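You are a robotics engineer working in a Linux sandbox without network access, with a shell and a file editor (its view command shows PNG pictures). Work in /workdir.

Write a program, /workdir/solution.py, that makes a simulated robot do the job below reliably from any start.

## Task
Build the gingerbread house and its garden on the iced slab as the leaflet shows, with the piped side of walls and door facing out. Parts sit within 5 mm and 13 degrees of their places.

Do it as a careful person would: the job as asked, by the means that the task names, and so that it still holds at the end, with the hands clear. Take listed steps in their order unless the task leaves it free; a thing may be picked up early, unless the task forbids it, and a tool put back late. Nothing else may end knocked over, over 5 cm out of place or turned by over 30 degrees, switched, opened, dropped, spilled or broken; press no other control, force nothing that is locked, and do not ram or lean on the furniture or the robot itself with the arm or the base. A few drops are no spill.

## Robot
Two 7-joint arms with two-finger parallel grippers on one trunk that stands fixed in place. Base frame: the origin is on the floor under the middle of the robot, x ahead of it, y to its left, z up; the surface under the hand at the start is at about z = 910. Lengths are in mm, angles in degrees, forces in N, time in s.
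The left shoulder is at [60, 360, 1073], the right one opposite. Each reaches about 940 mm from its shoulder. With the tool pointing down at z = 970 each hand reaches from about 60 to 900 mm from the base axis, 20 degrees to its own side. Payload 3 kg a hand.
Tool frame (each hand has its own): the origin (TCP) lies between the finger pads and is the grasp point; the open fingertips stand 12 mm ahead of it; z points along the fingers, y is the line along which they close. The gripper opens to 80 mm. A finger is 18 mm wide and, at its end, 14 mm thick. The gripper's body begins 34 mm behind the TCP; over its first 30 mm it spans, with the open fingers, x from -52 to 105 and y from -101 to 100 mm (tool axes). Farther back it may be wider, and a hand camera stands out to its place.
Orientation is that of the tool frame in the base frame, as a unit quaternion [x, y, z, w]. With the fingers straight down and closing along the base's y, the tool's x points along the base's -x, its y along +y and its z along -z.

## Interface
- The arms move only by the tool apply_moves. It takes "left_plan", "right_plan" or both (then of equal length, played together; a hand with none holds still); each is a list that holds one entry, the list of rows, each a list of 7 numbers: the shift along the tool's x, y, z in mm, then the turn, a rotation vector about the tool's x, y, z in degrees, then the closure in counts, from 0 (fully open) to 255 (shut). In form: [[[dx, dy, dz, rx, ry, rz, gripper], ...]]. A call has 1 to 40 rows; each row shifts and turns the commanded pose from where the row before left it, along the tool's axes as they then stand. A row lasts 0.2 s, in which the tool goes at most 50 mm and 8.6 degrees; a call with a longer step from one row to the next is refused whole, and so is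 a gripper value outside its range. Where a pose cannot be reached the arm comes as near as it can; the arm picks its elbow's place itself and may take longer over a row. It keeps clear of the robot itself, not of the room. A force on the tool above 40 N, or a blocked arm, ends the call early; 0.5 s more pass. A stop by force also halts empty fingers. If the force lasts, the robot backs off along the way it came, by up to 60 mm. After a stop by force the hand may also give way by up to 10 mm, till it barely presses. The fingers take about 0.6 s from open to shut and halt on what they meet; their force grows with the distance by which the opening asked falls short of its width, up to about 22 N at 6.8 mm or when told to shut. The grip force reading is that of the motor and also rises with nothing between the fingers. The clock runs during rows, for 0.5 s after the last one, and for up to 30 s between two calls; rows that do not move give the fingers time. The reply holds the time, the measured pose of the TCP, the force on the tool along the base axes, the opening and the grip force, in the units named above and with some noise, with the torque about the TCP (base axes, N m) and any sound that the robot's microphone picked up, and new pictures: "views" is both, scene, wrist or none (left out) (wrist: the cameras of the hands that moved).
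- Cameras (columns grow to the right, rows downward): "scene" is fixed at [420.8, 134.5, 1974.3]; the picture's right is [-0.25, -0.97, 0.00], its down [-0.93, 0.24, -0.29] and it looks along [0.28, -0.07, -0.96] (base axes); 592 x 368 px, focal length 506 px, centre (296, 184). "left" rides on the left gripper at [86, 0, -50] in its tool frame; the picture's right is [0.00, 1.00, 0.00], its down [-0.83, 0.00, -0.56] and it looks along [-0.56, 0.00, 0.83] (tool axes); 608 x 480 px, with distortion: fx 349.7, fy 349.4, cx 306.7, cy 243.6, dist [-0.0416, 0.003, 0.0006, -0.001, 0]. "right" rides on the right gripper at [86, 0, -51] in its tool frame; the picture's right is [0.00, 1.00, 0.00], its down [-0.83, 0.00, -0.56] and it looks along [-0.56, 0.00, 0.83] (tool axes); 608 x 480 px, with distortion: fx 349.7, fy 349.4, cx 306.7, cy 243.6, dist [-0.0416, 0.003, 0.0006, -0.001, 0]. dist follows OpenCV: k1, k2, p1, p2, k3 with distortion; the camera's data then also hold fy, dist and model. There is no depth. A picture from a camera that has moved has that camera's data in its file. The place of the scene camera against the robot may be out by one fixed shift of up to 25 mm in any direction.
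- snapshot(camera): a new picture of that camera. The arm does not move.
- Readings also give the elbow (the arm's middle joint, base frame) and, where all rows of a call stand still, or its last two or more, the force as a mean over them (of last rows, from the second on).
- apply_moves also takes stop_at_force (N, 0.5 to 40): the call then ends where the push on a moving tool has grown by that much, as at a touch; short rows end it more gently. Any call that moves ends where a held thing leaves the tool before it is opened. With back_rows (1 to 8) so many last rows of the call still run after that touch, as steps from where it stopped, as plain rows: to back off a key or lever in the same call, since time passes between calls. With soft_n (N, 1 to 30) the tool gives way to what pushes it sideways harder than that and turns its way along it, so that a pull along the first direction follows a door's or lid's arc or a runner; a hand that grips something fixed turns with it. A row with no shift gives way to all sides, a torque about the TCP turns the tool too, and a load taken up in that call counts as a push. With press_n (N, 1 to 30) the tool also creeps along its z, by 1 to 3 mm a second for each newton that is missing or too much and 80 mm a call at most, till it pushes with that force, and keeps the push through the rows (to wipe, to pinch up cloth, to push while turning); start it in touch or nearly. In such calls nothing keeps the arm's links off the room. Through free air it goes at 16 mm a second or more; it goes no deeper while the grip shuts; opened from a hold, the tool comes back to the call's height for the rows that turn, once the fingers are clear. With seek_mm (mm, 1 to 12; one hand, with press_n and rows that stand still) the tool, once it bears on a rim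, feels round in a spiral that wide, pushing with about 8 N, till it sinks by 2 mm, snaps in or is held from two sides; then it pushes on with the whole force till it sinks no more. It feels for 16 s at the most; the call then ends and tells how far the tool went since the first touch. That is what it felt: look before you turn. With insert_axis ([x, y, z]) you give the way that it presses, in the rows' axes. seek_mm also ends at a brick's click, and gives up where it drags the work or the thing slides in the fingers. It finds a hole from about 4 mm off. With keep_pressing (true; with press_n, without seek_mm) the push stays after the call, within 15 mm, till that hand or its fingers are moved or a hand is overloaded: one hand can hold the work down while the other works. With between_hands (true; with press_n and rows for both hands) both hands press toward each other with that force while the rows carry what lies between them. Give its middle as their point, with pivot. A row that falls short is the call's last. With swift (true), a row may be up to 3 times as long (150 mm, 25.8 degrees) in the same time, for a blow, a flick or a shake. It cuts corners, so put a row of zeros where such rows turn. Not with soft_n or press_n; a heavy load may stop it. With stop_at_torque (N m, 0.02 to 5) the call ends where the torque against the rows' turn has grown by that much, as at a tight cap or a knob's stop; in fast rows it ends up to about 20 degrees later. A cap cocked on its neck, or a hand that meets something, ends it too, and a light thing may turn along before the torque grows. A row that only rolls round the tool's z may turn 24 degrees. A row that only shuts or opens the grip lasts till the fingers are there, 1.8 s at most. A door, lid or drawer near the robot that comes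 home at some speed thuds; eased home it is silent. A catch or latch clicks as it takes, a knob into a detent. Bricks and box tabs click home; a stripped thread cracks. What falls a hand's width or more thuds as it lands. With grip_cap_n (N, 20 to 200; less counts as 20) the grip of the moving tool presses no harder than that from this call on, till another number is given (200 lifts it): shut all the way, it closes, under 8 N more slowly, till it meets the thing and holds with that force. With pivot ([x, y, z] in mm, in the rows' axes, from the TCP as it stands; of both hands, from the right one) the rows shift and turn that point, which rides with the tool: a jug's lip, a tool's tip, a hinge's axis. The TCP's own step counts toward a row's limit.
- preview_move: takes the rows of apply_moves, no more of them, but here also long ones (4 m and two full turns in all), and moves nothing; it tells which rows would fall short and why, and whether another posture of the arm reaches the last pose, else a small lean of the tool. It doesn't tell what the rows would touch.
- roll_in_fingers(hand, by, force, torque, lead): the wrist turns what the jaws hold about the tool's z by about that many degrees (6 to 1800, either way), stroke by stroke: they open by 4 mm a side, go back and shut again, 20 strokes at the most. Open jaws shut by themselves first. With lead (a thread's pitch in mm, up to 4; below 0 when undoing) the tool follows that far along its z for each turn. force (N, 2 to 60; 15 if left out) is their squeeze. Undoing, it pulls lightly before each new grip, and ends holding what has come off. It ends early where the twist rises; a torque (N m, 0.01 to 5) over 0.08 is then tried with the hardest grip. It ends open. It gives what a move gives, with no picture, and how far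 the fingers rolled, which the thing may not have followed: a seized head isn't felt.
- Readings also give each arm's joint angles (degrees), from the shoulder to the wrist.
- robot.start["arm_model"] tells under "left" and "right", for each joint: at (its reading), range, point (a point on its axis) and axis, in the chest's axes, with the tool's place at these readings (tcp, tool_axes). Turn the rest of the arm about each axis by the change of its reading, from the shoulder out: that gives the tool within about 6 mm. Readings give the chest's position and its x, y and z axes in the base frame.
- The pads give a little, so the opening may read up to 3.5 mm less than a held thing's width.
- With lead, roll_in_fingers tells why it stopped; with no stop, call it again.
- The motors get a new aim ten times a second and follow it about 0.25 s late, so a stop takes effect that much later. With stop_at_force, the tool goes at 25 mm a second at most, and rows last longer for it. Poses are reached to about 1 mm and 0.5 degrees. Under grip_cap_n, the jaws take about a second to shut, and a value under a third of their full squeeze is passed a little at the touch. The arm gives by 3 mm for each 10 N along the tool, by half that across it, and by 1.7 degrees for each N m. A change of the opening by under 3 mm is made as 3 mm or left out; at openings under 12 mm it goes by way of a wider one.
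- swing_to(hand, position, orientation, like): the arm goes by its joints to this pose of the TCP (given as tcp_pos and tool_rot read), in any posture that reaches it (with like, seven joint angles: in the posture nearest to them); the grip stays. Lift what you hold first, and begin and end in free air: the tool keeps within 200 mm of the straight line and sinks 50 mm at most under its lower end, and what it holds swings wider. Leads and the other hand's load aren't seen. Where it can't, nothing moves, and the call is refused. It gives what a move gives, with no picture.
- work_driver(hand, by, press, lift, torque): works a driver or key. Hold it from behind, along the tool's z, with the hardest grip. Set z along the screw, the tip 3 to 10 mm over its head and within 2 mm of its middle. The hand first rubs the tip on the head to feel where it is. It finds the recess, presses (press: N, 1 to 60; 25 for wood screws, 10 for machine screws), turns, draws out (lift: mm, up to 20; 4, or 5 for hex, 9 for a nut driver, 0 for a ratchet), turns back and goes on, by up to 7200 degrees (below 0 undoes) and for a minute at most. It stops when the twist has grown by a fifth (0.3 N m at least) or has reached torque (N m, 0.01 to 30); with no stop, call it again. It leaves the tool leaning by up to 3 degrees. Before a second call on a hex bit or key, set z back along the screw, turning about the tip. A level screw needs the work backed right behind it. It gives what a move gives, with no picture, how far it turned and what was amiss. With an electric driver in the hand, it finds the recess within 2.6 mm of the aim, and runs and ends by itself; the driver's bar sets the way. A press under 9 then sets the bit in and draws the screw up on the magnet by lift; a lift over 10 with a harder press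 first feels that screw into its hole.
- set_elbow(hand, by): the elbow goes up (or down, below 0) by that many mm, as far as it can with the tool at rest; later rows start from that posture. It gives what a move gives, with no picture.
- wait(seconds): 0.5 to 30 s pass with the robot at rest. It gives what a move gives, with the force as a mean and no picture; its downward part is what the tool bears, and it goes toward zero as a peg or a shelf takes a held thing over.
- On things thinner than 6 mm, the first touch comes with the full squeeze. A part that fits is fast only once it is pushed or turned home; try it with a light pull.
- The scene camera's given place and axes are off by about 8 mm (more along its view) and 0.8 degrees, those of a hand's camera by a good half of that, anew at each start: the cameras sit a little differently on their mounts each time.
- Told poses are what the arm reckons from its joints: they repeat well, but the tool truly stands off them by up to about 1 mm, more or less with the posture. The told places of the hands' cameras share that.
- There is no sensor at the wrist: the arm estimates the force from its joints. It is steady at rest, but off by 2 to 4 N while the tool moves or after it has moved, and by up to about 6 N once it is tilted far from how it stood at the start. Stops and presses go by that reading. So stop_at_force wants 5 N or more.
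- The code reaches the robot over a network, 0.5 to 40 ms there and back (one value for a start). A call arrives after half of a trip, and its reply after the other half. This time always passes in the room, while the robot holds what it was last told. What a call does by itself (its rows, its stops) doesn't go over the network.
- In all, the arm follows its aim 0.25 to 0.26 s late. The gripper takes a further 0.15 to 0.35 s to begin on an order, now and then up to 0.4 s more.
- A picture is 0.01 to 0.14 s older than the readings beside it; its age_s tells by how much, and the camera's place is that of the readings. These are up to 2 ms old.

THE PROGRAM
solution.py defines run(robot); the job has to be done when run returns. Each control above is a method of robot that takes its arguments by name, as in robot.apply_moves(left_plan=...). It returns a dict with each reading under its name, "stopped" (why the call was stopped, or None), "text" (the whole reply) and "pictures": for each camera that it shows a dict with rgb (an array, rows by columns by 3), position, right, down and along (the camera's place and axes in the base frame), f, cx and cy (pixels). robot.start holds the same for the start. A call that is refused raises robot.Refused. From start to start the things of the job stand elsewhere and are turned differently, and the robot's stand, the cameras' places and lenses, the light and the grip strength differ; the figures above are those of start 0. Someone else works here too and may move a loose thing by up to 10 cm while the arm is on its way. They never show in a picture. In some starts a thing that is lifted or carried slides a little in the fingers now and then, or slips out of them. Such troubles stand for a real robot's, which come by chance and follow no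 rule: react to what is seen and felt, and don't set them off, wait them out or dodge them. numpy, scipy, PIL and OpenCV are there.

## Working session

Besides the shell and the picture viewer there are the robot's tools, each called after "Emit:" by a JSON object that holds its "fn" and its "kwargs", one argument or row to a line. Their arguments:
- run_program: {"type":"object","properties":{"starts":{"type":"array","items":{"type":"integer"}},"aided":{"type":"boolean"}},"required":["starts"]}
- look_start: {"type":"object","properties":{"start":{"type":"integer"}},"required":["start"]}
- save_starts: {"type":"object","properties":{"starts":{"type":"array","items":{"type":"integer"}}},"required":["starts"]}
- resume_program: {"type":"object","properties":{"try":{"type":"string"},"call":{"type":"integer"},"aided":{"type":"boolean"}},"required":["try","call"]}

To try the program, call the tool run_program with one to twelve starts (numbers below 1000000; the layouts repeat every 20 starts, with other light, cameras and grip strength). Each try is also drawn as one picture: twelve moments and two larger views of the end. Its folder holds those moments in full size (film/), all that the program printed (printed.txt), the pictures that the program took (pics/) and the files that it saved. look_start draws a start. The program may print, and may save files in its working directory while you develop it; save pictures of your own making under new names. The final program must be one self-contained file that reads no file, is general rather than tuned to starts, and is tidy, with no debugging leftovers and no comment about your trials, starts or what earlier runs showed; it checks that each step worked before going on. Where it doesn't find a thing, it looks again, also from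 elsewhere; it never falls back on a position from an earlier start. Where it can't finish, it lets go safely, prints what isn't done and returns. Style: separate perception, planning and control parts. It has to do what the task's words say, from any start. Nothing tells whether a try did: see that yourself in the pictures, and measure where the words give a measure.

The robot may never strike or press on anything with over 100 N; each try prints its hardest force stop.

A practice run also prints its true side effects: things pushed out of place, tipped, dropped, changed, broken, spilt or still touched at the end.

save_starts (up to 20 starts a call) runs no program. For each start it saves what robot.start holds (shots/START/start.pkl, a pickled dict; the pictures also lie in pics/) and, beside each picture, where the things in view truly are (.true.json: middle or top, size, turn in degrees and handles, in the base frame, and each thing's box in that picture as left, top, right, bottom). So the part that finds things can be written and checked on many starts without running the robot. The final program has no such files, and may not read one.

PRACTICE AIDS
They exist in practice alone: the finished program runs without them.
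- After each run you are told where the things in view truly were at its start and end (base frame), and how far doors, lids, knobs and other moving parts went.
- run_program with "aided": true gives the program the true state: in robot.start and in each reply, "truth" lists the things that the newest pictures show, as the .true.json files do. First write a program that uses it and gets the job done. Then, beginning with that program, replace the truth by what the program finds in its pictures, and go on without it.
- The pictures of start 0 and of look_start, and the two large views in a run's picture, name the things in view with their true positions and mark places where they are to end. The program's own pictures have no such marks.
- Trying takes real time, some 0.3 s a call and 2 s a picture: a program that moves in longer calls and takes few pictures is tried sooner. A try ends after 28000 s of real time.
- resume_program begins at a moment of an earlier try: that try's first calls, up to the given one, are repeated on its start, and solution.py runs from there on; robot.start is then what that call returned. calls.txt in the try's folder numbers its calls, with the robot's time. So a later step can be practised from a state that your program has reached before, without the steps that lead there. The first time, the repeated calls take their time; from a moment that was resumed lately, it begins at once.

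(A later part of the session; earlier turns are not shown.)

Emit:
{"fn": "run_program", "kwargs": {
  "starts": [200,201,202,203,204,205,206,207,208,209]
}}

```text
start 200: the program ran to its end; ended at 1636 s after 1028 calls; force stops 0; side effects: none; picture: runs/039_start200/film.png
truly, at the start (base frame, mm): iced cake slab middle [682.0, 40.0, 919.0], turned -88.0 degrees; plain gable wall middle [778.0, 454.0, 968.0], turned -74.0 degrees; star gable wall middle [735.0, 442.0, 968.0], turned -74.0 degrees; gingerbread side wall middle [692.0, 429.0, 950.0], turned -74.0 degrees; gingerbread roof panel middle [750.0, -192.0, 944.0], turned -98.0 degrees; gingerbread fence middle [605.0, 404.0, 941.0], turned -74.0 degrees; peppermint stick middle [644.0, -172.0, 953.0], turned -98.0 degrees; gingerbread side wall middle [648.0, 417.0, 950.0], turned -74.0 degrees; gingerbread roof panel middle [738.0, -276.0, 944.0], turned -98.0 degrees; gingerbread fence middle [562.0, 392.0, 941.0], turned -74.0 degrees; peppermint stick middle [637.0, -221.0, 953.0], turned -98.0 degrees; wafer roll middle [592.0, -271.0, 928.0], turned 177.0 degrees; chocolate door middle [672.0, 283.0, 947.0], turned -74.0 degrees; gingerbread chimney middle [619.0, -350.0, 977.0], turned -98.0 degrees; green tree biscuit middle [816.0, 325.0, 956.0], turned -74.0 degrees; white tree biscuit middle [744.0, 304.0, 961.0], turned -74.0 degrees
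truly, at the end (base frame, mm): iced cake slab middle [671.0, 40.0, 919.0], turned -88.0 degrees; plain gable wall middle [758.0, 43.0, 966.0], turned 93.0 degrees; star gable wall middle [674.0, 40.0, 966.0], turned -87.0 degrees; gingerbread side wall middle [714.0, 88.0, 948.0], turned -178.0 degrees; gingerbread roof panel middle [714.0, 81.0, 1003.0], turned -87.0 degrees; gingerbread fence middle [564.0, 109.0, 939.0], turned -88.0 degrees; peppermint stick middle [566.0, 62.0, 951.0], turned 21.0 degrees; gingerbread side wall middle [718.0, -4.0, 948.0], turned 2.0 degrees; gingerbread roof panel middle [718.0, 2.0, 1003.0], turned -87.0 degrees; gingerbread fence middle [570.0, -39.0, 939.0], turned -88.0 degrees; peppermint stick middle [569.0, 10.0, 951.0], turned 6.0 degrees; wafer roll middle [716.0, 42.0, 1014.0], turned 93.0 degrees; chocolate door middle [662.0, 40.0, 945.0], turned -88.0 degrees; gingerbread chimney middle [729.0, -43.0, 975.0], turned -87.0 degrees; green tree biscuit middle [632.0, 132.0, 954.0], turned -88.0 degrees; white tree biscuit middle [633.0, 132.0, 959.0], turned 2.0 degrees
The house and its garden stand.

start 201: the program ran to its end; ended at 1584 s after 848 calls; force stops 0; side effects: ginger ridge broken; picture: runs/039_start201/film.png
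truly, at the start (base frame, mm): iced cake slab middle [700.0, -65.0, 919.0], turned -90.0 degrees; plain gable wall middle [784.0, 295.0, 968.0], turned -94.0 degrees; star gable wall middle [739.0, 298.0, 968.0], turned -94.0 degrees; gingerbread side wall middle [694.0, 301.0, 950.0], turned -94.0 degrees; gingerbread roof panel middle [763.0, -286.0, 944.0], turned -92.0 degrees; gingerbread fence middle [604.0, 308.0, 941.0], turned -94.0 degrees; peppermint stick middle [655.0, -278.0, 953.0], turned -92.0 degrees; gingerbread side wall middle [649.0, 305.0, 950.0], turned -94.0 degrees; gingerbread roof panel middle [760.0, -371.0, 944.0], turned -92.0 degrees; gingerbread fence middle [560.0, 311.0, 941.0], turned -94.0 degrees; peppermint stick middle [654.0, -328.0, 953.0], turned -92.0 degrees; wafer roll middle [544.0, -202.0, 917.0], turned -94.0 degrees; chocolate door middle [625.0, 171.0, 947.0], turned -94.0 degrees; gingerbread chimney middle [650.0, -458.0, 977.0], turned -92.0 degrees; green tree biscuit middle [775.0, 161.0, 956.0], turned -94.0 degrees; white tree biscuit middle [700.0, 166.0, 961.0], turned -94.0 degrees
truly, at the end (base frame, mm): iced cake slab middle [686.0, -45.0, 919.0], turned -90.0 degrees; plain gable wall middle [772.0, -45.0, 966.0], turned 90.0 degrees; star gable wall middle [688.0, -45.0, 966.0], turned -90.0 degrees; gingerbread side wall middle [730.0, 0.0, 948.0], turned -180.0 degrees; gingerbread roof panel middle [764.0, -284.0, 944.0], turned -98.0 degrees; gingerbread fence middle [604.0, 308.0, 941.0], turned -94.0 degrees; peppermint stick middle [655.0, -278.0, 953.0], turned -92.0 degrees; gingerbread side wall middle [731.0, -91.0, 948.0], turned 0.0 degrees; gingerbread roof panel middle [730.0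, -85.0, 1003.0], turned -90.0 degrees; gingerbread fence middle [560.0, 311.0, 941.0], turned -94.0 degrees; peppermint stick middle [654.0, -328.0, 953.0], turned -92.0 degrees; wafer roll middle [567.0, -303.0, 926.0], turned -90.0 degrees; chocolate door middle [677.0, -45.0, 945.0], turned -90.0 degrees; gingerbread chimney middle [740.0, -131.0, 975.0], turned -180.0 degrees; green tree biscuit middle [775.0, 161.0, 956.0], turned -94.0 degrees; white tree biscuit middle [700.0, 166.0, 961.0], turned -94.0 degrees
Setback (ready the wafer roll): the fingers find no hold on it.
Setback (lowering the left roof panel): the left camera cannot get a view.
Setback (lowering the left roof panel): the left camera cannot get a view.
Setback (set in the left roof panel): it does not go in as it is held.
Setback (lowering the left roof panel): the left camera cannot get a view.
Setback (lowering the left roof panel): the left camera cannot get a view.
Setback (set in the left roof panel): it does not go in as it is held.
Setback (lowering the left roof panel): the left camera cannot get a view.
Setback (lowering the left roof panel): the left camera cannot get a view.
Setback (set in the left roof panel): it does not go in as it is held.
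Setback (lowering the left roof panel): the left camera cannot get a view.
Setback (lowering the left roof panel): the left camera cannot get a view.
Setback (set in the left roof panel): it does not go in as it is held.
Setback (lowering the left roof panel): the left camera cannot get a view.
Setback (lowering the left roof panel): the left camera cannot get a view.
Setback (set in the left roof panel): it does not go in as it is held.
Setback (lowering the left roof panel): the left camera cannot get a view.
Setback (lowering the left roof panel): the left camera cannot get a view.
Setback (set in the left roof panel): it does not go in as it is held.
Not done: set in the left roof panel; set in the wafer roll; set in the green tree; set in the white tree; set in the red gumdrop; set in the green gumdrop; set in the yellow gumdrop; push the slab back; check the house; set in the right fence; set in the left fence; set in the left stick; set in the right stick; check all parts.

start 202: the program ran to its end; ended at 1672 s after 1087 calls; force stops 0; side effects: none; picture: runs/039_start202/film.png
truly, at the start (base frame, mm): iced cake slab middle [722.0, -63.0, 919.0], turned -91.0 degrees; plain gable wall middle [860.0, 339.0, 968.0], turned -84.0 degrees; star gable wall middle [815.0, 334.0, 968.0], turned -84.0 degrees; gingerbread side wall middle [770.0, 329.0, 950.0], turned -84.0 degrees; gingerbread roof panel middle [825.0, -280.0, 944.0], turned -90.0 degrees; gingerbread fence middle [681.0, 319.0, 941.0], turned -84.0 degrees; peppermint stick middle [717.0, -275.0, 953.0], turned -90.0 degrees; gingerbread side wall middle [725.0, 324.0, 950.0], turned -84.0 degrees; gingerbread roof panel middle [825.0, -365.0, 944.0], turned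 -90.0 degrees; gingerbread fence middle [636.0, 314.0, 941.0], turned -84.0 degrees; peppermint stick middle [717.0, -325.0, 953.0], turned -90.0 degrees; wafer roll middle [628.0, -154.0, 934.0], turned -54.0 degrees; chocolate door middle [725.0, 188.0, 947.0], turned -84.0 degrees; gingerbread chimney middle [717.0, -455.0, 977.0], turned -90.0 degrees; green tree biscuit middle [874.0, 205.0, 956.0], turned -84.0 degrees; white tree biscuit middle [800.0, 196.0, 961.0], turned -84.0 degrees
truly, at the end (base frame, mm): iced cake slab middle [708.0, -41.0, 919.0], turned -87.0 degrees; plain gable wall middle [794.0, -36.0, 966.0], turned 93.0 degrees; star gable wall middle [710.0, -40.0, 966.0], turned -87.0 degrees; gingerbread roof panel middle [750.0, 2.0, 1003.0], turned -87.0 degrees; gingerbread fence middle [600.0, 28.0, 939.0], turned 93.0 degrees; peppermint stick middle [603.0, -20.0, 951.0], turned 90.0 degrees; gingerbread side wall middle [754.0, -85.0, 948.0], turned 3.0 degrees; gingerbread roof panel middle [754.0, -78.0, 1003.0], turned -87.0 degrees; gingerbread fence middle [609.0, -120.0, 939.0], turned -87.0 degrees; peppermint stick middle [606.0, -72.0, 951.0], turned -84.0 degrees; wafer roll middle [752.0, -38.0, 1014.0], turned 93.0 degrees; chocolate door middle [700.0, -42.0, 945.0], turned -87.0 degrees; gingerbread chimney middle [767.0, -124.0, 975.0], turned -177.0 degrees; green tree biscuit middle [668.0, 51.0, 954.0], turned -87.0 degrees; white tree biscuit middle [667.0, 51.0, 959.0], turned 3.0 degrees; red gumdrop middle [658.0, -83.0, 932.0], turned 120.0 degrees
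The house and its garden stand.

start 203: the program ran to its end; ended at 1497 s after 969 calls; force stops 0; side effects: none; picture: runs/039_start203/film.png
truly, at the start (base frame, mm): iced cake slab middle [699.0, -14.0, 919.0], turned -95.0 degrees; plain gable wall middle [781.0, 392.0, 968.0], turned -78.0 degrees; star gable wall middle [737.0, 382.0, 968.0], turned -78.0 degrees; gingerbread side wall middle [693.0, 373.0, 950.0], turned -78.0 degrees; gingerbread roof panel middle [781.0, -228.0, 944.0], turned -91.0 degrees; gingerbread fence middle [605.0, 355.0, 941.0], turned -78.0 degrees; peppermint stick middle [673.0, -221.0, 953.0], turned -91.0 degrees; gingerbread side wall middle [649.0, 364.0, 950.0], turned -78.0 degrees; gingerbread roof panel middle [779.0, -313.0, 944.0], turned -91.0 degrees; gingerbread fence middle [561.0, 345.0, 941.0], turned -78.0 degrees; peppermint stick middle [672.0, -271.0, 953.0], turned -91.0 degrees; wafer roll middle [889.0, -341.0, 916.0], turned -16.0 degrees; chocolate door middle [662.0, 229.0, 947.0], turned -78.0 degrees; gingerbread chimney middle [669.0, -401.0, 977.0], turned -91.0 degrees; green tree biscuit middle [809.0, 259.0, 956.0], turned -78.0 degrees; white tree biscuit middle [735.0, 244.0, 961.0], turned -78.0 degrees
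truly, at the end (base frame, mm): iced cake slab middle [687.0, -3.0, 919.0], turned -95.0 degrees; plain gable wall middle [773.0, -11.0, 966.0], turned 85.0 degrees; star gable wall middle [689.0, -4.0, 966.0], turned -95.0 degrees; gingerbread side wall middle [735.0, 39.0, 948.0], turned 175.0 degrees; gingerbread roof panel middle [735.0, 32.0, 1003.0], turned -95.0 degrees; gingerbread fence middle [589.0, 78.0, 939.0], turned 85.0 degrees; peppermint stick middle [586.0, 31.0, 951.0], turned 37.0 degrees; gingerbread side wall middle [727.0, -53.0, 948.0], turned -5.0 degrees; gingerbread roof panel middle [728.0, -47.0, 1003.0], turned -94.0 degrees; gingerbread fence middle [578.0, -68.0, 939.0], turned -95.0 degrees; peppermint stick middle [581.0, -21.0, 951.0], turned -24.0 degrees; wafer roll middle [732.0, -8.0, 1014.0], turned -95.0 degrees; chocolate door middle [679.0, -3.0, 945.0], turned -95.0 degrees; gingerbread chimney middle [734.0, -94.0, 975.0], turned -95.0 degrees; green tree biscuit middle [659.0, 93.0, 954.0], turned -94.0 degrees; white tree biscuit middle [659.0, 92.0, 959.0], turned -5.0 degrees
The house and its garden stand.

start 204: the program ran to its end; ended at 1942 s after 1172 calls; force stops 0; side effects: none; picture: runs/039_start204/film.png
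truly, at the start (base frame, mm): iced cake slab middle [732.0, 19.0, 919.0], turned -89.0 degrees; plain gable wall middle [782.0, 429.0, 968.0], turned -84.0 degrees; star gable wall middle [737.0, 425.0, 968.0], turned -84.0 degrees; gingerbread side wall middle [692.0, 420.0, 950.0], turned -84.0 degrees; gingerbread roof panel middle [775.0, -180.0, 944.0], turned -90.0 degrees; gingerbread fence middle [603.0, 411.0, 941.0], turned -84.0 degrees; peppermint stick middle [667.0, -175.0, 953.0], turned -90.0 degrees; gingerbread side wall middle [648.0, 416.0, 950.0], turned -84.0 degrees; gingerbread roof panel middle [775.0, -265.0, 944.0], turned -90.0 degrees; gingerbread fence middle [558.0, 407.0, 941.0], turned -84.0 degrees; peppermint stick middle [667.0, -225.0, 953.0], turned -90.0 degrees; wafer roll middle [547.0, -461.0, 916.0], turned 52.0 degrees; chocolate door middle [646.0, 280.0, 947.0], turned -84.0 degrees; gingerbread chimney middle [667.0, -355.0, 977.0], turned -90.0 degrees; green tree biscuit middle [795.0, 295.0, 956.0], turned -84.0 degrees; white tree biscuit middle [720.0, 287.0, 961.0], turned -84.0 degrees
truly, at the end (base frame, mm): iced cake slab middle [718.0, 30.0, 919.0], turned -88.0 degrees; plain gable wall middle [806.0, 33.0, 966.0], turned 92.0 degrees; star gable wall middle [722.0, 30.0, 966.0], turned -88.0 degrees; gingerbread side wall middle [761.0, 79.0, 948.0], turned -178.0 degrees; gingerbread roof panel middle [761.0, 71.0, 1003.0], turned -88.0 degrees; gingerbread fence middle [612.0, 100.0, 939.0], turned -88.0 degrees; peppermint stick middle [613.0, 53.0, 951.0], turned -24.0 degrees; gingerbread side wall middle [764.0, -14.0, 948.0], turned 3.0 degrees; gingerbread roof panel middle [764.0, -8.0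, 1003.0], turned -88.0 degrees; gingerbread fence middle [618.0, -48.0, 939.0], turned 93.0 degrees; peppermint stick middle [615.0, 0.0, 951.0], turned -148.0 degrees; wafer roll middle [764.0, 32.0, 1014.0], turned -88.0 degrees; chocolate door middle [710.0, 31.0, 945.0], turned -88.0 degrees; gingerbread chimney middle [776.0, -53.0, 975.0], turned -88.0 degrees; green tree biscuit middle [679.0, 123.0, 954.0], turned -87.0 degrees; white tree biscuit middle [679.0, 123.0, 959.0], turned 2.0 degrees
Setback (lowering the white tree): it stopped 6 mm and 1 degrees from its place.
Setback (lowering the yellow gumdrop): it has slid so far in the fingers that the hand has no room.
Setback (lowering the yellow gumdrop): it has slid so far in the fingers that the hand has no room.
Setback (set in the yellow gumdrop): it does not go in as it is held.
The house and its garden stand.

start 205: the program ran to its end; ended at 1539 s after 1025 calls; force stops 0; side effects: none; picture: runs/039_start205/film.png
truly, at the start (base frame, mm): iced cake slab middle [681.0, 50.0, 919.0], turned -90.0 degrees; plain gable wall middle [827.0, 404.0, 968.0], turned -90.0 degrees; star gable wall middle [782.0, 404.0, 968.0], turned -90.0 degrees; gingerbread side wall middle [737.0, 404.0, 950.0], turned -90.0 degrees; gingerbread roof panel middle [772.0, -181.0, 944.0], turned -93.0 degrees; gingerbread fence middle [647.0, 404.0, 941.0], turned -90.0 degrees; peppermint stick middle [665.0, -170.0, 953.0], turned -93.0 degrees; gingerbread side wall middle [692.0, 404.0, 950.0], turned -90.0 degrees; gingerbread roof panel middle [768.0, -266.0, 944.0], turned -93.0 degrees; gingerbread fence middle [602.0, 405.0, 941.0], turned -90.0 degrees; peppermint stick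 middle [662.0, -220.0, 953.0], turned -93.0 degrees; wafer roll middle [772.0, -396.0, 928.0], turned -80.0 degrees; chocolate door middle [676.0, 269.0, 947.0], turned -90.0 degrees; gingerbread chimney middle [655.0, -350.0, 977.0], turned -93.0 degrees; green tree biscuit middle [826.0, 269.0, 956.0], turned -90.0 degrees; white tree biscuit middle [751.0, 269.0, 961.0], turned -90.0 degrees
truly, at the end (base frame, mm): iced cake slab middle [681.0, 50.0, 919.0], turned -90.0 degrees; plain gable wall middle [768.0, 50.0, 966.0], turned 90.0 degrees; star gable wall middle [684.0, 50.0, 966.0], turned -90.0 degrees; gingerbread side wall middle [726.0, 96.0, 948.0], turned 180.0 degrees; gingerbread roof panel middle [726.0, 89.0, 1003.0], turned -90.0 degrees; gingerbread fence middle [577.0, 124.0, 939.0], turned 90.0 degrees; peppermint stick middle [576.0, 76.0, 951.0], turned -31.0 degrees; gingerbread roof panel middle [725.0, 10.0, 1003.0], turned -90.0 degrees; gingerbread fence middle [577.0, -24.0, 939.0], turned 90.0 degrees; peppermint stick middle [576.0, 24.0, 951.0], turned -140.0 degrees; wafer roll middle [726.0, 50.0, 1014.0], turned -90.0 degrees; chocolate door middle [672.0, 49.0, 945.0], turned -91.0 degrees; gingerbread chimney middle [735.0, -36.0, 975.0], turned -179.0 degrees; green tree biscuit middle [646.0, 144.0, 954.0], turned -90.0 degrees; white tree biscuit middle [646.0, 144.0, 959.0], turned 0.0 degrees; red gumdrop middle [628.0, 10.0, 932.0], turned -162.0 degrees
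Setback (ready the red gumdrop): the right hand has lost its hold.
Setback (lowering the left fence): the left hand has lost its hold.
Setback (set in the left fence): it slipped out of the fingers.
The house and its garden stand.

start 206: the program ran to its end; ended at 1711 s after 1054 calls; force stops 0; side effects: none; picture: runs/039_start206/film.png
truly, at the start (base frame, mm): iced cake slab middle [750.0, 33.0, 919.0], turned -92.0 degrees; plain gable wall middle [867.0, 411.0, 968.0], turned -90.0 degrees; star gable wall middle [822.0, 411.0, 968.0], turned -90.0 degrees; gingerbread side wall middle [777.0, 411.0, 950.0], turned -90.0 degrees; gingerbread roof panel middle [825.0, -180.0, 944.0], turned -90.0 degrees; gingerbread fence middle [687.0, 411.0, 941.0], turned -90.0 degrees; peppermint stick middle [717.0, -175.0, 953.0], turned -90.0 degrees; gingerbread side wall middle [732.0, 411.0, 950.0], turned -90.0 degrees; gingerbread roof panel middle [825.0, -265.0, 944.0], turned -90.0 degrees; gingerbread fence middle [642.0, 411.0, 941.0], turned -90.0 degrees; peppermint stick middle [717.0, -225.0, 953.0], turned -90.0 degrees; wafer roll middle [851.0, -70.0, 934.0], turned 90.0 degrees; chocolate door middle [717.0, 276.0, 947.0], turned -90.0 degrees; gingerbread chimney middle [717.0, -355.0, 977.0], turned -90.0 degrees; green tree biscuit middle [867.0, 276.0, 956.0], turned -90.0 degrees; white tree biscuit middle [792.0, 276.0, 961.0], turned -90.0 degrees
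truly, at the end (base frame, mm): iced cake slab middle [737.0, 50.0, 919.0], turned -88.0 degrees; plain gable wall middle [824.0, 52.0, 966.0], turned 92.0 degrees; star gable wall middle [739.0, 50.0, 966.0], turned -88.0 degrees; gingerbread side wall middle [780.0, 97.0, 948.0], turned -178.0 degrees; gingerbread roof panel middle [781.0, 91.0, 1003.0], turned -89.0 degrees; gingerbread fence middle [630.0, 121.0, 939.0], turned 92.0 degrees; peppermint stick middle [632.0, 73.0, 951.0], turned 88.0 degrees; gingerbread side wall middle [782.0, 5.0, 948.0], turned 2.0 degrees; gingerbread roof panel middle [783.0, 11.0, 1003.0], turned -89.0 degrees; gingerbread fence middle [635.0, -27.0, 939.0], turned -88.0 degrees; peppermint stick middle [634.0, 20.0, 951.0], turned 172.0 degrees; wafer roll middle [781.0, 51.0, 1014.0], turned -89.0 degrees; chocolate door middle [728.0, 49.0, 945.0], turned -89.0 degrees; gingerbread chimney middle [794.0, -35.0, 975.0], turned -178.0 degrees; green tree biscuit middle [699.0, 143.0, 954.0], turned -88.0 degrees; white tree biscuit middle [698.0, 142.0, 959.0], turned 2.0 degrees
The house and its garden stand.

start 207: the program ran to its end; ended at 1678 s after 1076 calls; force stops 0; side effects: none; picture: runs/039_start207/film.png
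truly, at the start (base frame, mm): iced cake slab middle [685.0, 40.0, 919.0], turned -91.0 degrees; plain gable wall middle [806.0, 437.0, 968.0], turned -86.0 degrees; star gable wall middle [761.0, 434.0, 968.0], turned -86.0 degrees; gingerbread side wall middle [716.0, 431.0, 950.0], turned -86.0 degrees; gingerbread roof panel middle [775.0, -180.0, 944.0], turned -90.0 degrees; gingerbread fence middle [626.0, 425.0, 941.0], turned -86.0 degrees; peppermint stick middle [667.0, -175.0, 953.0], turned -90.0 degrees; gingerbread side wall middle [671.0, 428.0, 950.0], turned -86.0 degrees; gingerbread roof panel middle [775.0, -265.0, 944.0], turned -90.0 degrees; gingerbread fence middle [581.0, 421.0, 941.0], turned -86.0 degrees; peppermint stick middle [667.0, -225.0, 953.0], turned -90.0 degrees; wafer roll middle [693.0, -427.0, 916.0], turned 109.0 degrees; chocolate door middle [665.0, 292.0, 947.0], turned -86.0 degrees; gingerbread chimney middle [667.0, -355.0, 977.0], turned -90.0 degrees; green tree biscuit middle [815.0, 302.0, 956.0], turned -86.0 degrees; white tree biscuit middle [740.0, 297.0, 961.0], turned -86.0 degrees
truly, at the end (base frame, mm): iced cake slab middle [673.0, 44.0, 919.0], turned -91.0 degrees; plain gable wall middle [760.0, 42.0, 966.0], turned 89.0 degrees; star gable wall middle [675.0, 44.0, 966.0], turned -91.0 degrees; gingerbread side wall middle [719.0, 88.0, 948.0], turned 178.0 degrees; gingerbread roof panel middle [718.0, 82.0, 1003.0], turned -91.0 degrees; gingerbread fence middle [570.0, 120.0, 939.0], turned 89.0 degrees; peppermint stick middle [570.0, 72.0, 951.0], turned 62.0 degrees; gingerbread side wall middle [717.0, -3.0, 948.0], turned -1.0 degrees; gingerbread roof panel middle [717.0, 3.0,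 1003.0], turned -91.0 degrees; gingerbread fence middle [568.0, -28.0, 939.0], turned -91.0 degrees; peppermint stick middle [568.0, 21.0, 951.0], turned 14.0 degrees; wafer roll middle [717.0, 43.0, 1014.0], turned 89.0 degrees; chocolate door middle [664.0, 44.0, 945.0], turned -92.0 degrees; gingerbread chimney middle [726.0, -43.0, 975.0], turned -91.0 degrees; green tree biscuit middle [640.0, 138.0, 954.0], turned -91.0 degrees; white tree biscuit middle [640.0, 138.0, 959.0], turned -2.0 degrees
Setback (lowering the right fence): the left hand has lost its hold.
Setback (set in the right fence): it slipped out of the fingers.
The house and its garden stand.

start 208: the program ran to its end; ended at 1691 s after 1076 calls; force stops 0; side effects: none; picture: runs/039_start208/film.png
truly, at the start (base frame, mm): iced cake slab middle [707.0, 52.0, 919.0], turned -90.0 degrees; plain gable wall middle [811.0, 430.0, 968.0], turned -84.0 degrees; star gable wall middle [767.0, 426.0, 968.0], turned -84.0 degrees; gingerbread side wall middle [722.0, 422.0, 950.0], turned -84.0 degrees; gingerbread roof panel middle [783.0, -163.0, 944.0], turned -90.0 degrees; gingerbread fence middle [632.0, 413.0, 941.0], turned -84.0 degrees; peppermint stick middle [675.0, -158.0, 953.0], turned -90.0 degrees; gingerbread side wall middle [677.0, 417.0, 950.0], turned -84.0 degrees; gingerbread roof panel middle [783.0, -248.0, 944.0], turned -90.0 degrees; gingerbread fence middle [587.0, 409.0, 941.0], turned -84.0 degrees; peppermint stick middle [675.0, -208.0, 953.0], turned -90.0 degrees; wafer roll middle [727.0, -85.0, 933.0], turned -56.0 degrees; chocolate door middle [675.0, 282.0, 947.0], turned -84.0 degrees; gingerbread chimney middle [676.0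, -338.0, 977.0], turned -90.0 degrees; green tree biscuit middle [825.0, 296.0, 956.0], turned -84.0 degrees; white tree biscuit middle [750.0, 289.0, 961.0], turned -84.0 degrees
truly, at the end (base frame, mm): iced cake slab middle [681.0, 58.0, 919.0], turned -90.0 degrees; plain gable wall middle [768.0, 58.0, 966.0], turned 90.0 degrees; star gable wall middle [683.0, 57.0, 966.0], turned -90.0 degrees; gingerbread side wall middle [725.0, 104.0, 948.0], turned -180.0 degrees; gingerbread roof panel middle [725.0, 97.0, 1003.0], turned -89.0 degrees; gingerbread fence middle [577.0, 131.0, 939.0], turned -90.0 degrees; peppermint stick middle [577.0, 84.0, 951.0], turned 72.0 degrees; gingerbread side wall middle [726.0, 11.0, 948.0], turned 0.0 degrees; gingerbread roof panel middle [727.0, 18.0, 1003.0], turned -89.0 degrees; gingerbread fence middle [577.0, -17.0, 939.0], turned -90.0 degrees; peppermint stick middle [577.0, 31.0, 951.0], turned 26.0 degrees; wafer roll middle [725.0, 57.0, 1014.0], turned -89.0 degrees; chocolate door middle [673.0, 58.0, 945.0], turned -90.0 degrees; gingerbread chimney middle [736.0, -27.0, 975.0], turned -180.0 degrees; green tree biscuit middle [646.0, 152.0, 954.0], turned -90.0 degrees; white tree biscuit middle [646.0, 152.0, 959.0], turned 0.0 degrees
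Setback (lowering the plain gable): it stopped 6 mm and 1 degrees from its place.
Setback (lowering the left side wall): the left hand has lost its hold.
Setback (set in the left side wall): it slipped out of the fingers.
The house and its garden stand.

start 209: the program ran to its end; ended at 959 s after 436 calls; force stops 0; side effects: none; picture: runs/039_start209/film.png
truly, at the start (base frame, mm): iced cake slab middle [689.0, 32.0, 919.0], turned -94.0 degrees; plain gable wall middle [812.0, 423.0, 968.0], turned -88.0 degrees; star gable wall middle [767.0, 421.0, 968.0], turned -88.0 degrees; gingerbread side wall middle [722.0, 419.0, 950.0], turned -88.0 degrees; gingerbread roof panel middle [755.0, -191.0, 944.0], turned -87.0 degrees; gingerbread fence middle [632.0, 416.0, 941.0], turned -88.0 degrees; peppermint stick middle [646.0, -191.0, 953.0], turned -87.0 degrees; gingerbread side wall middle [677.0, 418.0, 950.0], turned -88.0 degrees; gingerbread roof panel middle [759.0, -275.0, 944.0], turned -87.0 degrees; gingerbread fence middle [587.0, 415.0, 941.0], turned -88.0 degrees; peppermint stick middle [649.0, -241.0, 953.0], turned -87.0 degrees; wafer roll middle [743.0, -372.0, 933.0], turned -169.0 degrees; chocolate door middle [666.0, 282.0, 947.0], turned -88.0 degrees; gingerbread chimney middle [655.0, -371.0, 977.0], turned -87.0 degrees; green tree biscuit middle [816.0, 288.0, 956.0], turned -88.0 degrees; white tree biscuit middle [741.0, 285.0, 961.0], turned -88.0 degrees
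truly, at the end (base frame, mm): iced cake slab middle [672.0, 36.0, 919.0], turned -93.0 degrees; plain gable wall middle [758.0, 32.0, 966.0], turned 87.0 degrees; star gable wall middle [577.0, -18.0, 931.0], turned -32.0 degrees; gingerbread side wall middle [719.0, 79.0, 948.0], turned 177.0 degrees; gingerbread roof panel middle [755.0, -191.0, 944.0], turned -87.0 degrees; gingerbread fence middle [632.0, 416.0, 941.0], turned -88.0 degrees; peppermint stick middle [646.0, -191.0, 953.0], turned -87.0 degrees; gingerbread side wall middle [677.0, 417.0, 950.0], turned -88.0 degrees; gingerbread roof panel middle [759.0, -275.0, 944.0], turned -87.0 degrees; gingerbread fence middle [587.0, 415.0, 941.0], turned -88.0 degrees; peppermint stick middle [649.0, -241.0, 953.0], turned -87.0 degrees; wafer roll middle [743.0, -372.0, 933.0], turned -169.0 degrees; chocolate door middle [666.0, 282.0, 947.0], turned -88.0 degrees; gingerbread chimney middle [655.0, -371.0, 977.0], turned -87.0 degrees; green tree biscuit middle [816.0, 288.0, 956.0], turned -88.0 degrees; white tree biscuit middle [741.0, 285.0, 961.0], turned -88.0 degrees
Setback (lowering the right side wall): it has slid so far in the fingers that the hand has no room.
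Setback (lowering the right side wall): it has slid so far in the fingers that the hand has no room.
Setback (set in the right side wall): it does not go in as it is held.
Setback (set in the right side wall): the fingers find no hold on it.
Setback (set in the right side wall): no hand can take it as it lies.
Setback (set in the right side wall): no hand can take it as it lies.
Setback (set in the right side wall): no hand can take it as it lies.
Setback (set in the right side wall): no hand can take it as it lies.
Not done: set in the right side wall; set in the chimney; set in the door; set in the right roof panel; set in the left roof panel; set in the wafer roll; set in the green tree; set in the white tree; set in the red gumdrop; set in the green gumdrop; set in the yellow gumdrop; push the slab back; check the house; set in the right fence; set in the left fence; set in the left stick; set in the right stick; check all parts.
```

```bash
cd /workdir
ls runs/039_start209 runs/039_start209/pics | head -30; ls runs/039_start209/pics | wc -l; sed -n 1,5p runs/039_start209/calls.txt | cut -c1-300; sed -n 175,300p runs/039_start209/calls.txt | cut -c1-160
```

```text
runs/039_start209:
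calls.txt
film
film.png
pics
printed.txt
solution.py

runs/039_start209/pics:
000_left.json
000_left.png
000_right.json
000_right.png
000_scene.json
000_scene.png
003_left.json
003_left.png
005_left.json
005_left.png
008_left.json
008_left.png
010_left.json
010_left.png
014_right.json
014_right.png
017_right.json
017_right.png
019_right.json
019_right.png
022_right.json
302
1 7.4 s apply_moves
2 7.4 s snapshot
3 11.7 s apply_moves
4 11.7 s snapshot
5 14.3 s apply_moves
175 316.0 s snapshot
176 317.5 s apply_moves
177 317.5 s snapshot
178 321.9 s apply_moves
179 321.9 s snapshot
180 325.6 s apply_moves
181 325.6 s snapshot
182 333.4 s apply_moves
183 333.4 s snapshot
184 335.2 s apply_moves
185 335.9 s apply_moves
186 337.4 s apply_moves
187 339.8 s apply_moves
188 341.5 s apply_moves
189 342.2 s apply_moves
190 342.9 s apply_moves
191 344.6 s apply_moves
192 345.3 s apply_moves
193 346.1 s apply_moves
194 348.6 s apply_moves
195 348.6 s snapshot
196 354.4 s apply_moves
197 355.4 s apply_moves
198 355.4 s snapshot
199 355.5 s snapshot
200 357.4 s apply_moves
201 357.4 s snapshot
202 357.4 s snapshot
203 358.8 s apply_moves
204 363.5 s apply_moves
205 364.4 s apply_moves
206 364.4 s snapshot
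207 364.4 s snapshot
208 365.8 s apply_moves
209 367.3 s apply_moves
210 367.3 s snapshot
211 367.4 s snapshot
212 368.5 s apply_moves
213 369.6 s apply_moves
214 370.4 s apply_moves
215 371.3 s apply_moves
216 372.0 s apply_moves
217 374.1 s apply_moves
218 374.1 s snapshot
219 375.6 s apply_moves
220 375.7 s snapshot
221 381.8 s apply_moves
222 381.8 s snapshot
223 385.6 s apply_moves
224 385.6 s snapshot
225 393.4 s apply_moves
226 393.4 s snapshot
227 394.8 s apply_moves
228 395.6 s apply_moves
229 397.1 s apply_moves
230 399.2 s apply_moves
231 400.9 s apply_moves
232 401.6 s apply_moves
233 402.3 s apply_moves
234 404.4 s apply_moves
235 405.1 s apply_moves
236 405.8 s apply_moves
237 408.5 s apply_moves
238 408.5 s snapshot
239 414.6 s apply_moves
240 415.7 s apply_moves
241 415.7 s snapshot
242 415.7 s snapshot
243 418.5 s apply_moves
244 420.6 s apply_moves
245 420.6 s snapshot
246 423.6 s apply_moves
247 424.6 s apply_moves
248 424.6 s snapshot
249 424.7 s snapshot
250 425.8 s apply_moves
251 426.5 s apply_moves
252 427.8 s apply_moves
253 433.3 s apply_moves
254 435.0 s apply_moves
255 436.4 s apply_moves
256 437.1 s apply_moves
257 438.0 s apply_moves
258 438.7 s apply_moves
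259 440.8 s apply_moves
260 444.3 s apply_moves
261 445.9 s apply_moves
262 445.9 s snapshot
263 449.6 s apply_moves
264 449.6 s snapshot
265 452.7 s apply_moves
266 452.7 s snapshot
267 460.2 s apply_moves
268 460.2 s snapshot
269 463.3 s apply_moves
270 463.3 s snapshot
271 466.4 s apply_moves
272 466.4 s snapshot
273 471.0 s apply_moves
274 474.4 s apply_moves
275 474.4 s snapshot
276 477.5 s apply_moves
277 477.5 s snapshot
278 481.0 s apply_moves
279 481.0 s snapshot
280 490.3 s apply_moves
281 494.7 s apply_moves
282 494.7 s snapshot
283 498.9 s apply_moves
284 498.9 s snapshot
285 504.4 s apply_moves
286 504.4 s snapshot
287 507.6 s apply_moves
288 507.6 s snapshot
289 511.7 s apply_moves
290 511.7 s snapshot
291 514.8 s apply_moves
292 514.8 s snapshot
293 549.3 s apply_moves
294 555.1 s apply_moves
295 555.1 s snapshot
296 556.1 s apply_moves
297 557.6 s apply_moves
298 559.7 s apply_moves
299 561.2 s apply_moves
300 562.0 s apply_moves
```

View /workdir/runs/039_start209/film.png

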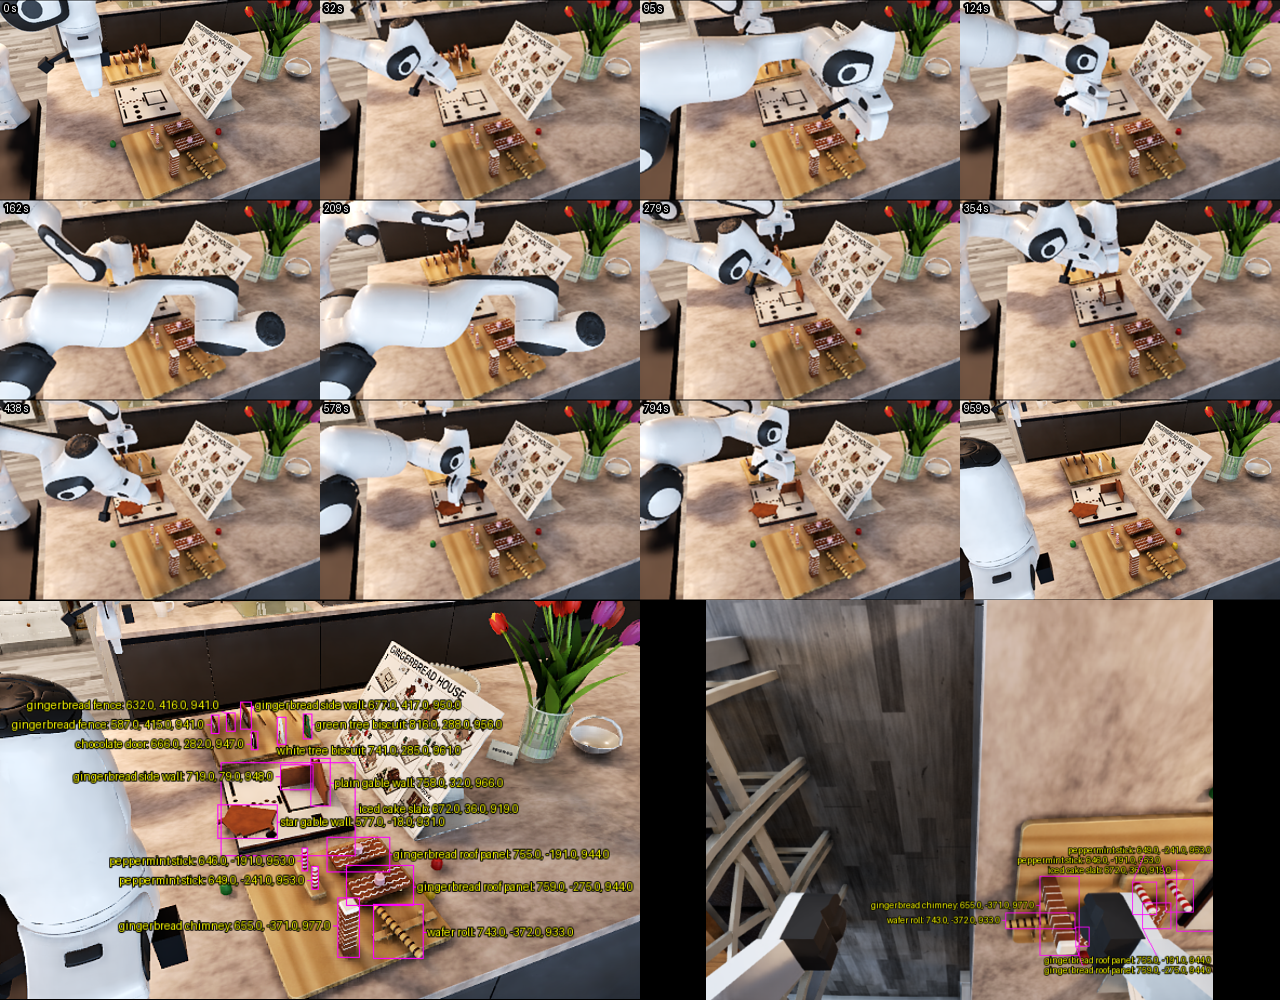

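```bash
cd /workdir && ls src w | head -150 && wc -l src/*.py && ls runs | tail -20 && cat runs/039_start209/printed.txt && cat runs/039_start201/printed.txt
```

```text
src:
a_geometry.py
b_kit.py
c_vision.py
d_planning.py
e_control.py
f_finding.py
g_job.py

w:
a.png
b.png
ba.py
ba19.pkl
base.py
bench.pkl
bench.py
bench0.txt
bench1.txt
build.sh
c.png
cam.py
chk.py
cl.sh
clean_v1.py
col.pkl
dbg.py
door.pkl
doorcases.pkl
doorpx.pkl
drop1.py
drops
ds.py
e1.py
e10.py
e11.py
e12.py
e13.py
e14.py
e15.py
e16.py
e17.py
e18.py
e19.py
e2.py
e20.py
e21.py
e22.py
e23.py
e24.py
e25.py
e26.py
e27.py
e28.py
e29.py
e3.py
e30.py
e31.py
e32.py
e33.py
e34.py
e35.py
e36.py
e37.py
e38.py
e39.py
e4.py
e40.py
e5.py
e6.py
e7.py
e8.py
e9.py
f.sh
fake.py
gains.pkl
gen.txt
he19.pkl
leaf.pkl
lg.sh
lib.py
m0.txt
m1.txt
m2.txt
m3.txt
mc.py
mc0.txt
mc1.txt
nat.py
o.txt
o1.txt
o2.txt
o3.txt
old
ov.py
p19.pkl
rdrop.py
recal.pkl
s0big.png
sc0.png
sc18.png
sc9.png
sheet.py
sub.py
sub.txt
sub2.txt
sum.sh
t1.py
t10.py
t11.py
t12.py
t13.py
t14.py
t15.py
t16.py
t17.py
t18.py
t19.py
t2.py
t20.py
t21.py
t22.py
t23.py
t24.py
t25.py
t26.py
t27.py
t3.py
t30.py
t31.py
t32.py
t33.py
t34.py
t35.py
t36.py
t4.py
t40.py
t41.py
t42.py
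t43.py
t44.py
t45.py
t46.py
t47.py
t48.py
t49.py
t5.py
t50.py
t51.py
t52.py
   227 src/a_geometry.py
   309 src/b_kit.py
   357 src/c_vision.py
   581 src/d_planning.py
   282 src/e_control.py
   341 src/f_finding.py
   417 src/g_job.py
  2514 total
036_start152
036_start153
037_start154
037_start156
037_start162
037_start171
038_start159
038_start160
038_start165
038_start168
039_start200
039_start201
039_start202
039_start203
039_start204
039_start205
039_start206
039_start207
039_start208
039_start209
Setback (lowering the right side wall): it has slid so far in the fingers that the hand has no room.
Setback (lowering the right side wall): it has slid so far in the fingers that the hand has no room.
Setback (set in the right side wall): it does not go in as it is held.
Setback (set in the right side wall): the fingers find no hold on it.
Setback (set in the right side wall): no hand can take it as it lies.
Setback (set in the right side wall): no hand can take it as it lies.
Setback (set in the right side wall): no hand can take it as it lies.
Setback (set in the right side wall): no hand can take it as it lies.
Not done: set in the right side wall; set in the chimney; set in the door; set in the right roof panel; set in the left roof panel; set in the wafer roll; set in the green tree; set in the white tree; set in the red gumdrop; set in the green gumdrop; set in the yellow gumdrop; push the slab back; check the house; set in the right fence; set in the left fence; set in the left stick; set in the right stick; check all parts.
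Setback (ready the wafer roll): the fingers find no hold on it.
Setback (lowering the left roof panel): the left camera cannot get a view.
Setback (lowering the left roof panel): the left camera cannot get a view.
Setback (set in the left roof panel): it does not go in as it is held.
Setback (lowering the left roof panel): the left camera cannot get a view.
Setback (lowering the left roof panel): the left camera cannot get a view.
Setback (set in the left roof panel): it does not go in as it is held.
Setback (lowering the left roof panel): the left camera cannot get a view.
Setback (lowering the left roof panel): the left camera cannot get a view.
Setback (set in the left roof panel): it does not go in as it is held.
Setback (lowering the left roof panel): the left camera cannot get a view.
Setback (lowering the left roof panel): the left camera cannot get a view.
Setback (set in the left roof panel): it does not go in as it is held.
Setback (lowering the left roof panel): the left camera cannot get a view.
Setback (lowering the left roof panel): the left camera cannot get a view.
Setback (set in the left roof panel): it does not go in as it is held.
Setback (lowering the left roof panel): the left camera cannot get a view.
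Setback (lowering the left roof panel): the left camera cannot get a view.
Setback (set in the left roof panel): it does not go in as it is held.
Not done: set in the left roof panel; set in the wafer roll; set in the green tree; set in the white tree; set in the red gumdrop; set in the green gumdrop; set in the yellow gumdrop; push the slab back; check the house; set in the right fence; set in the left fence; set in the left stick; set in the right stick; check all parts.
```

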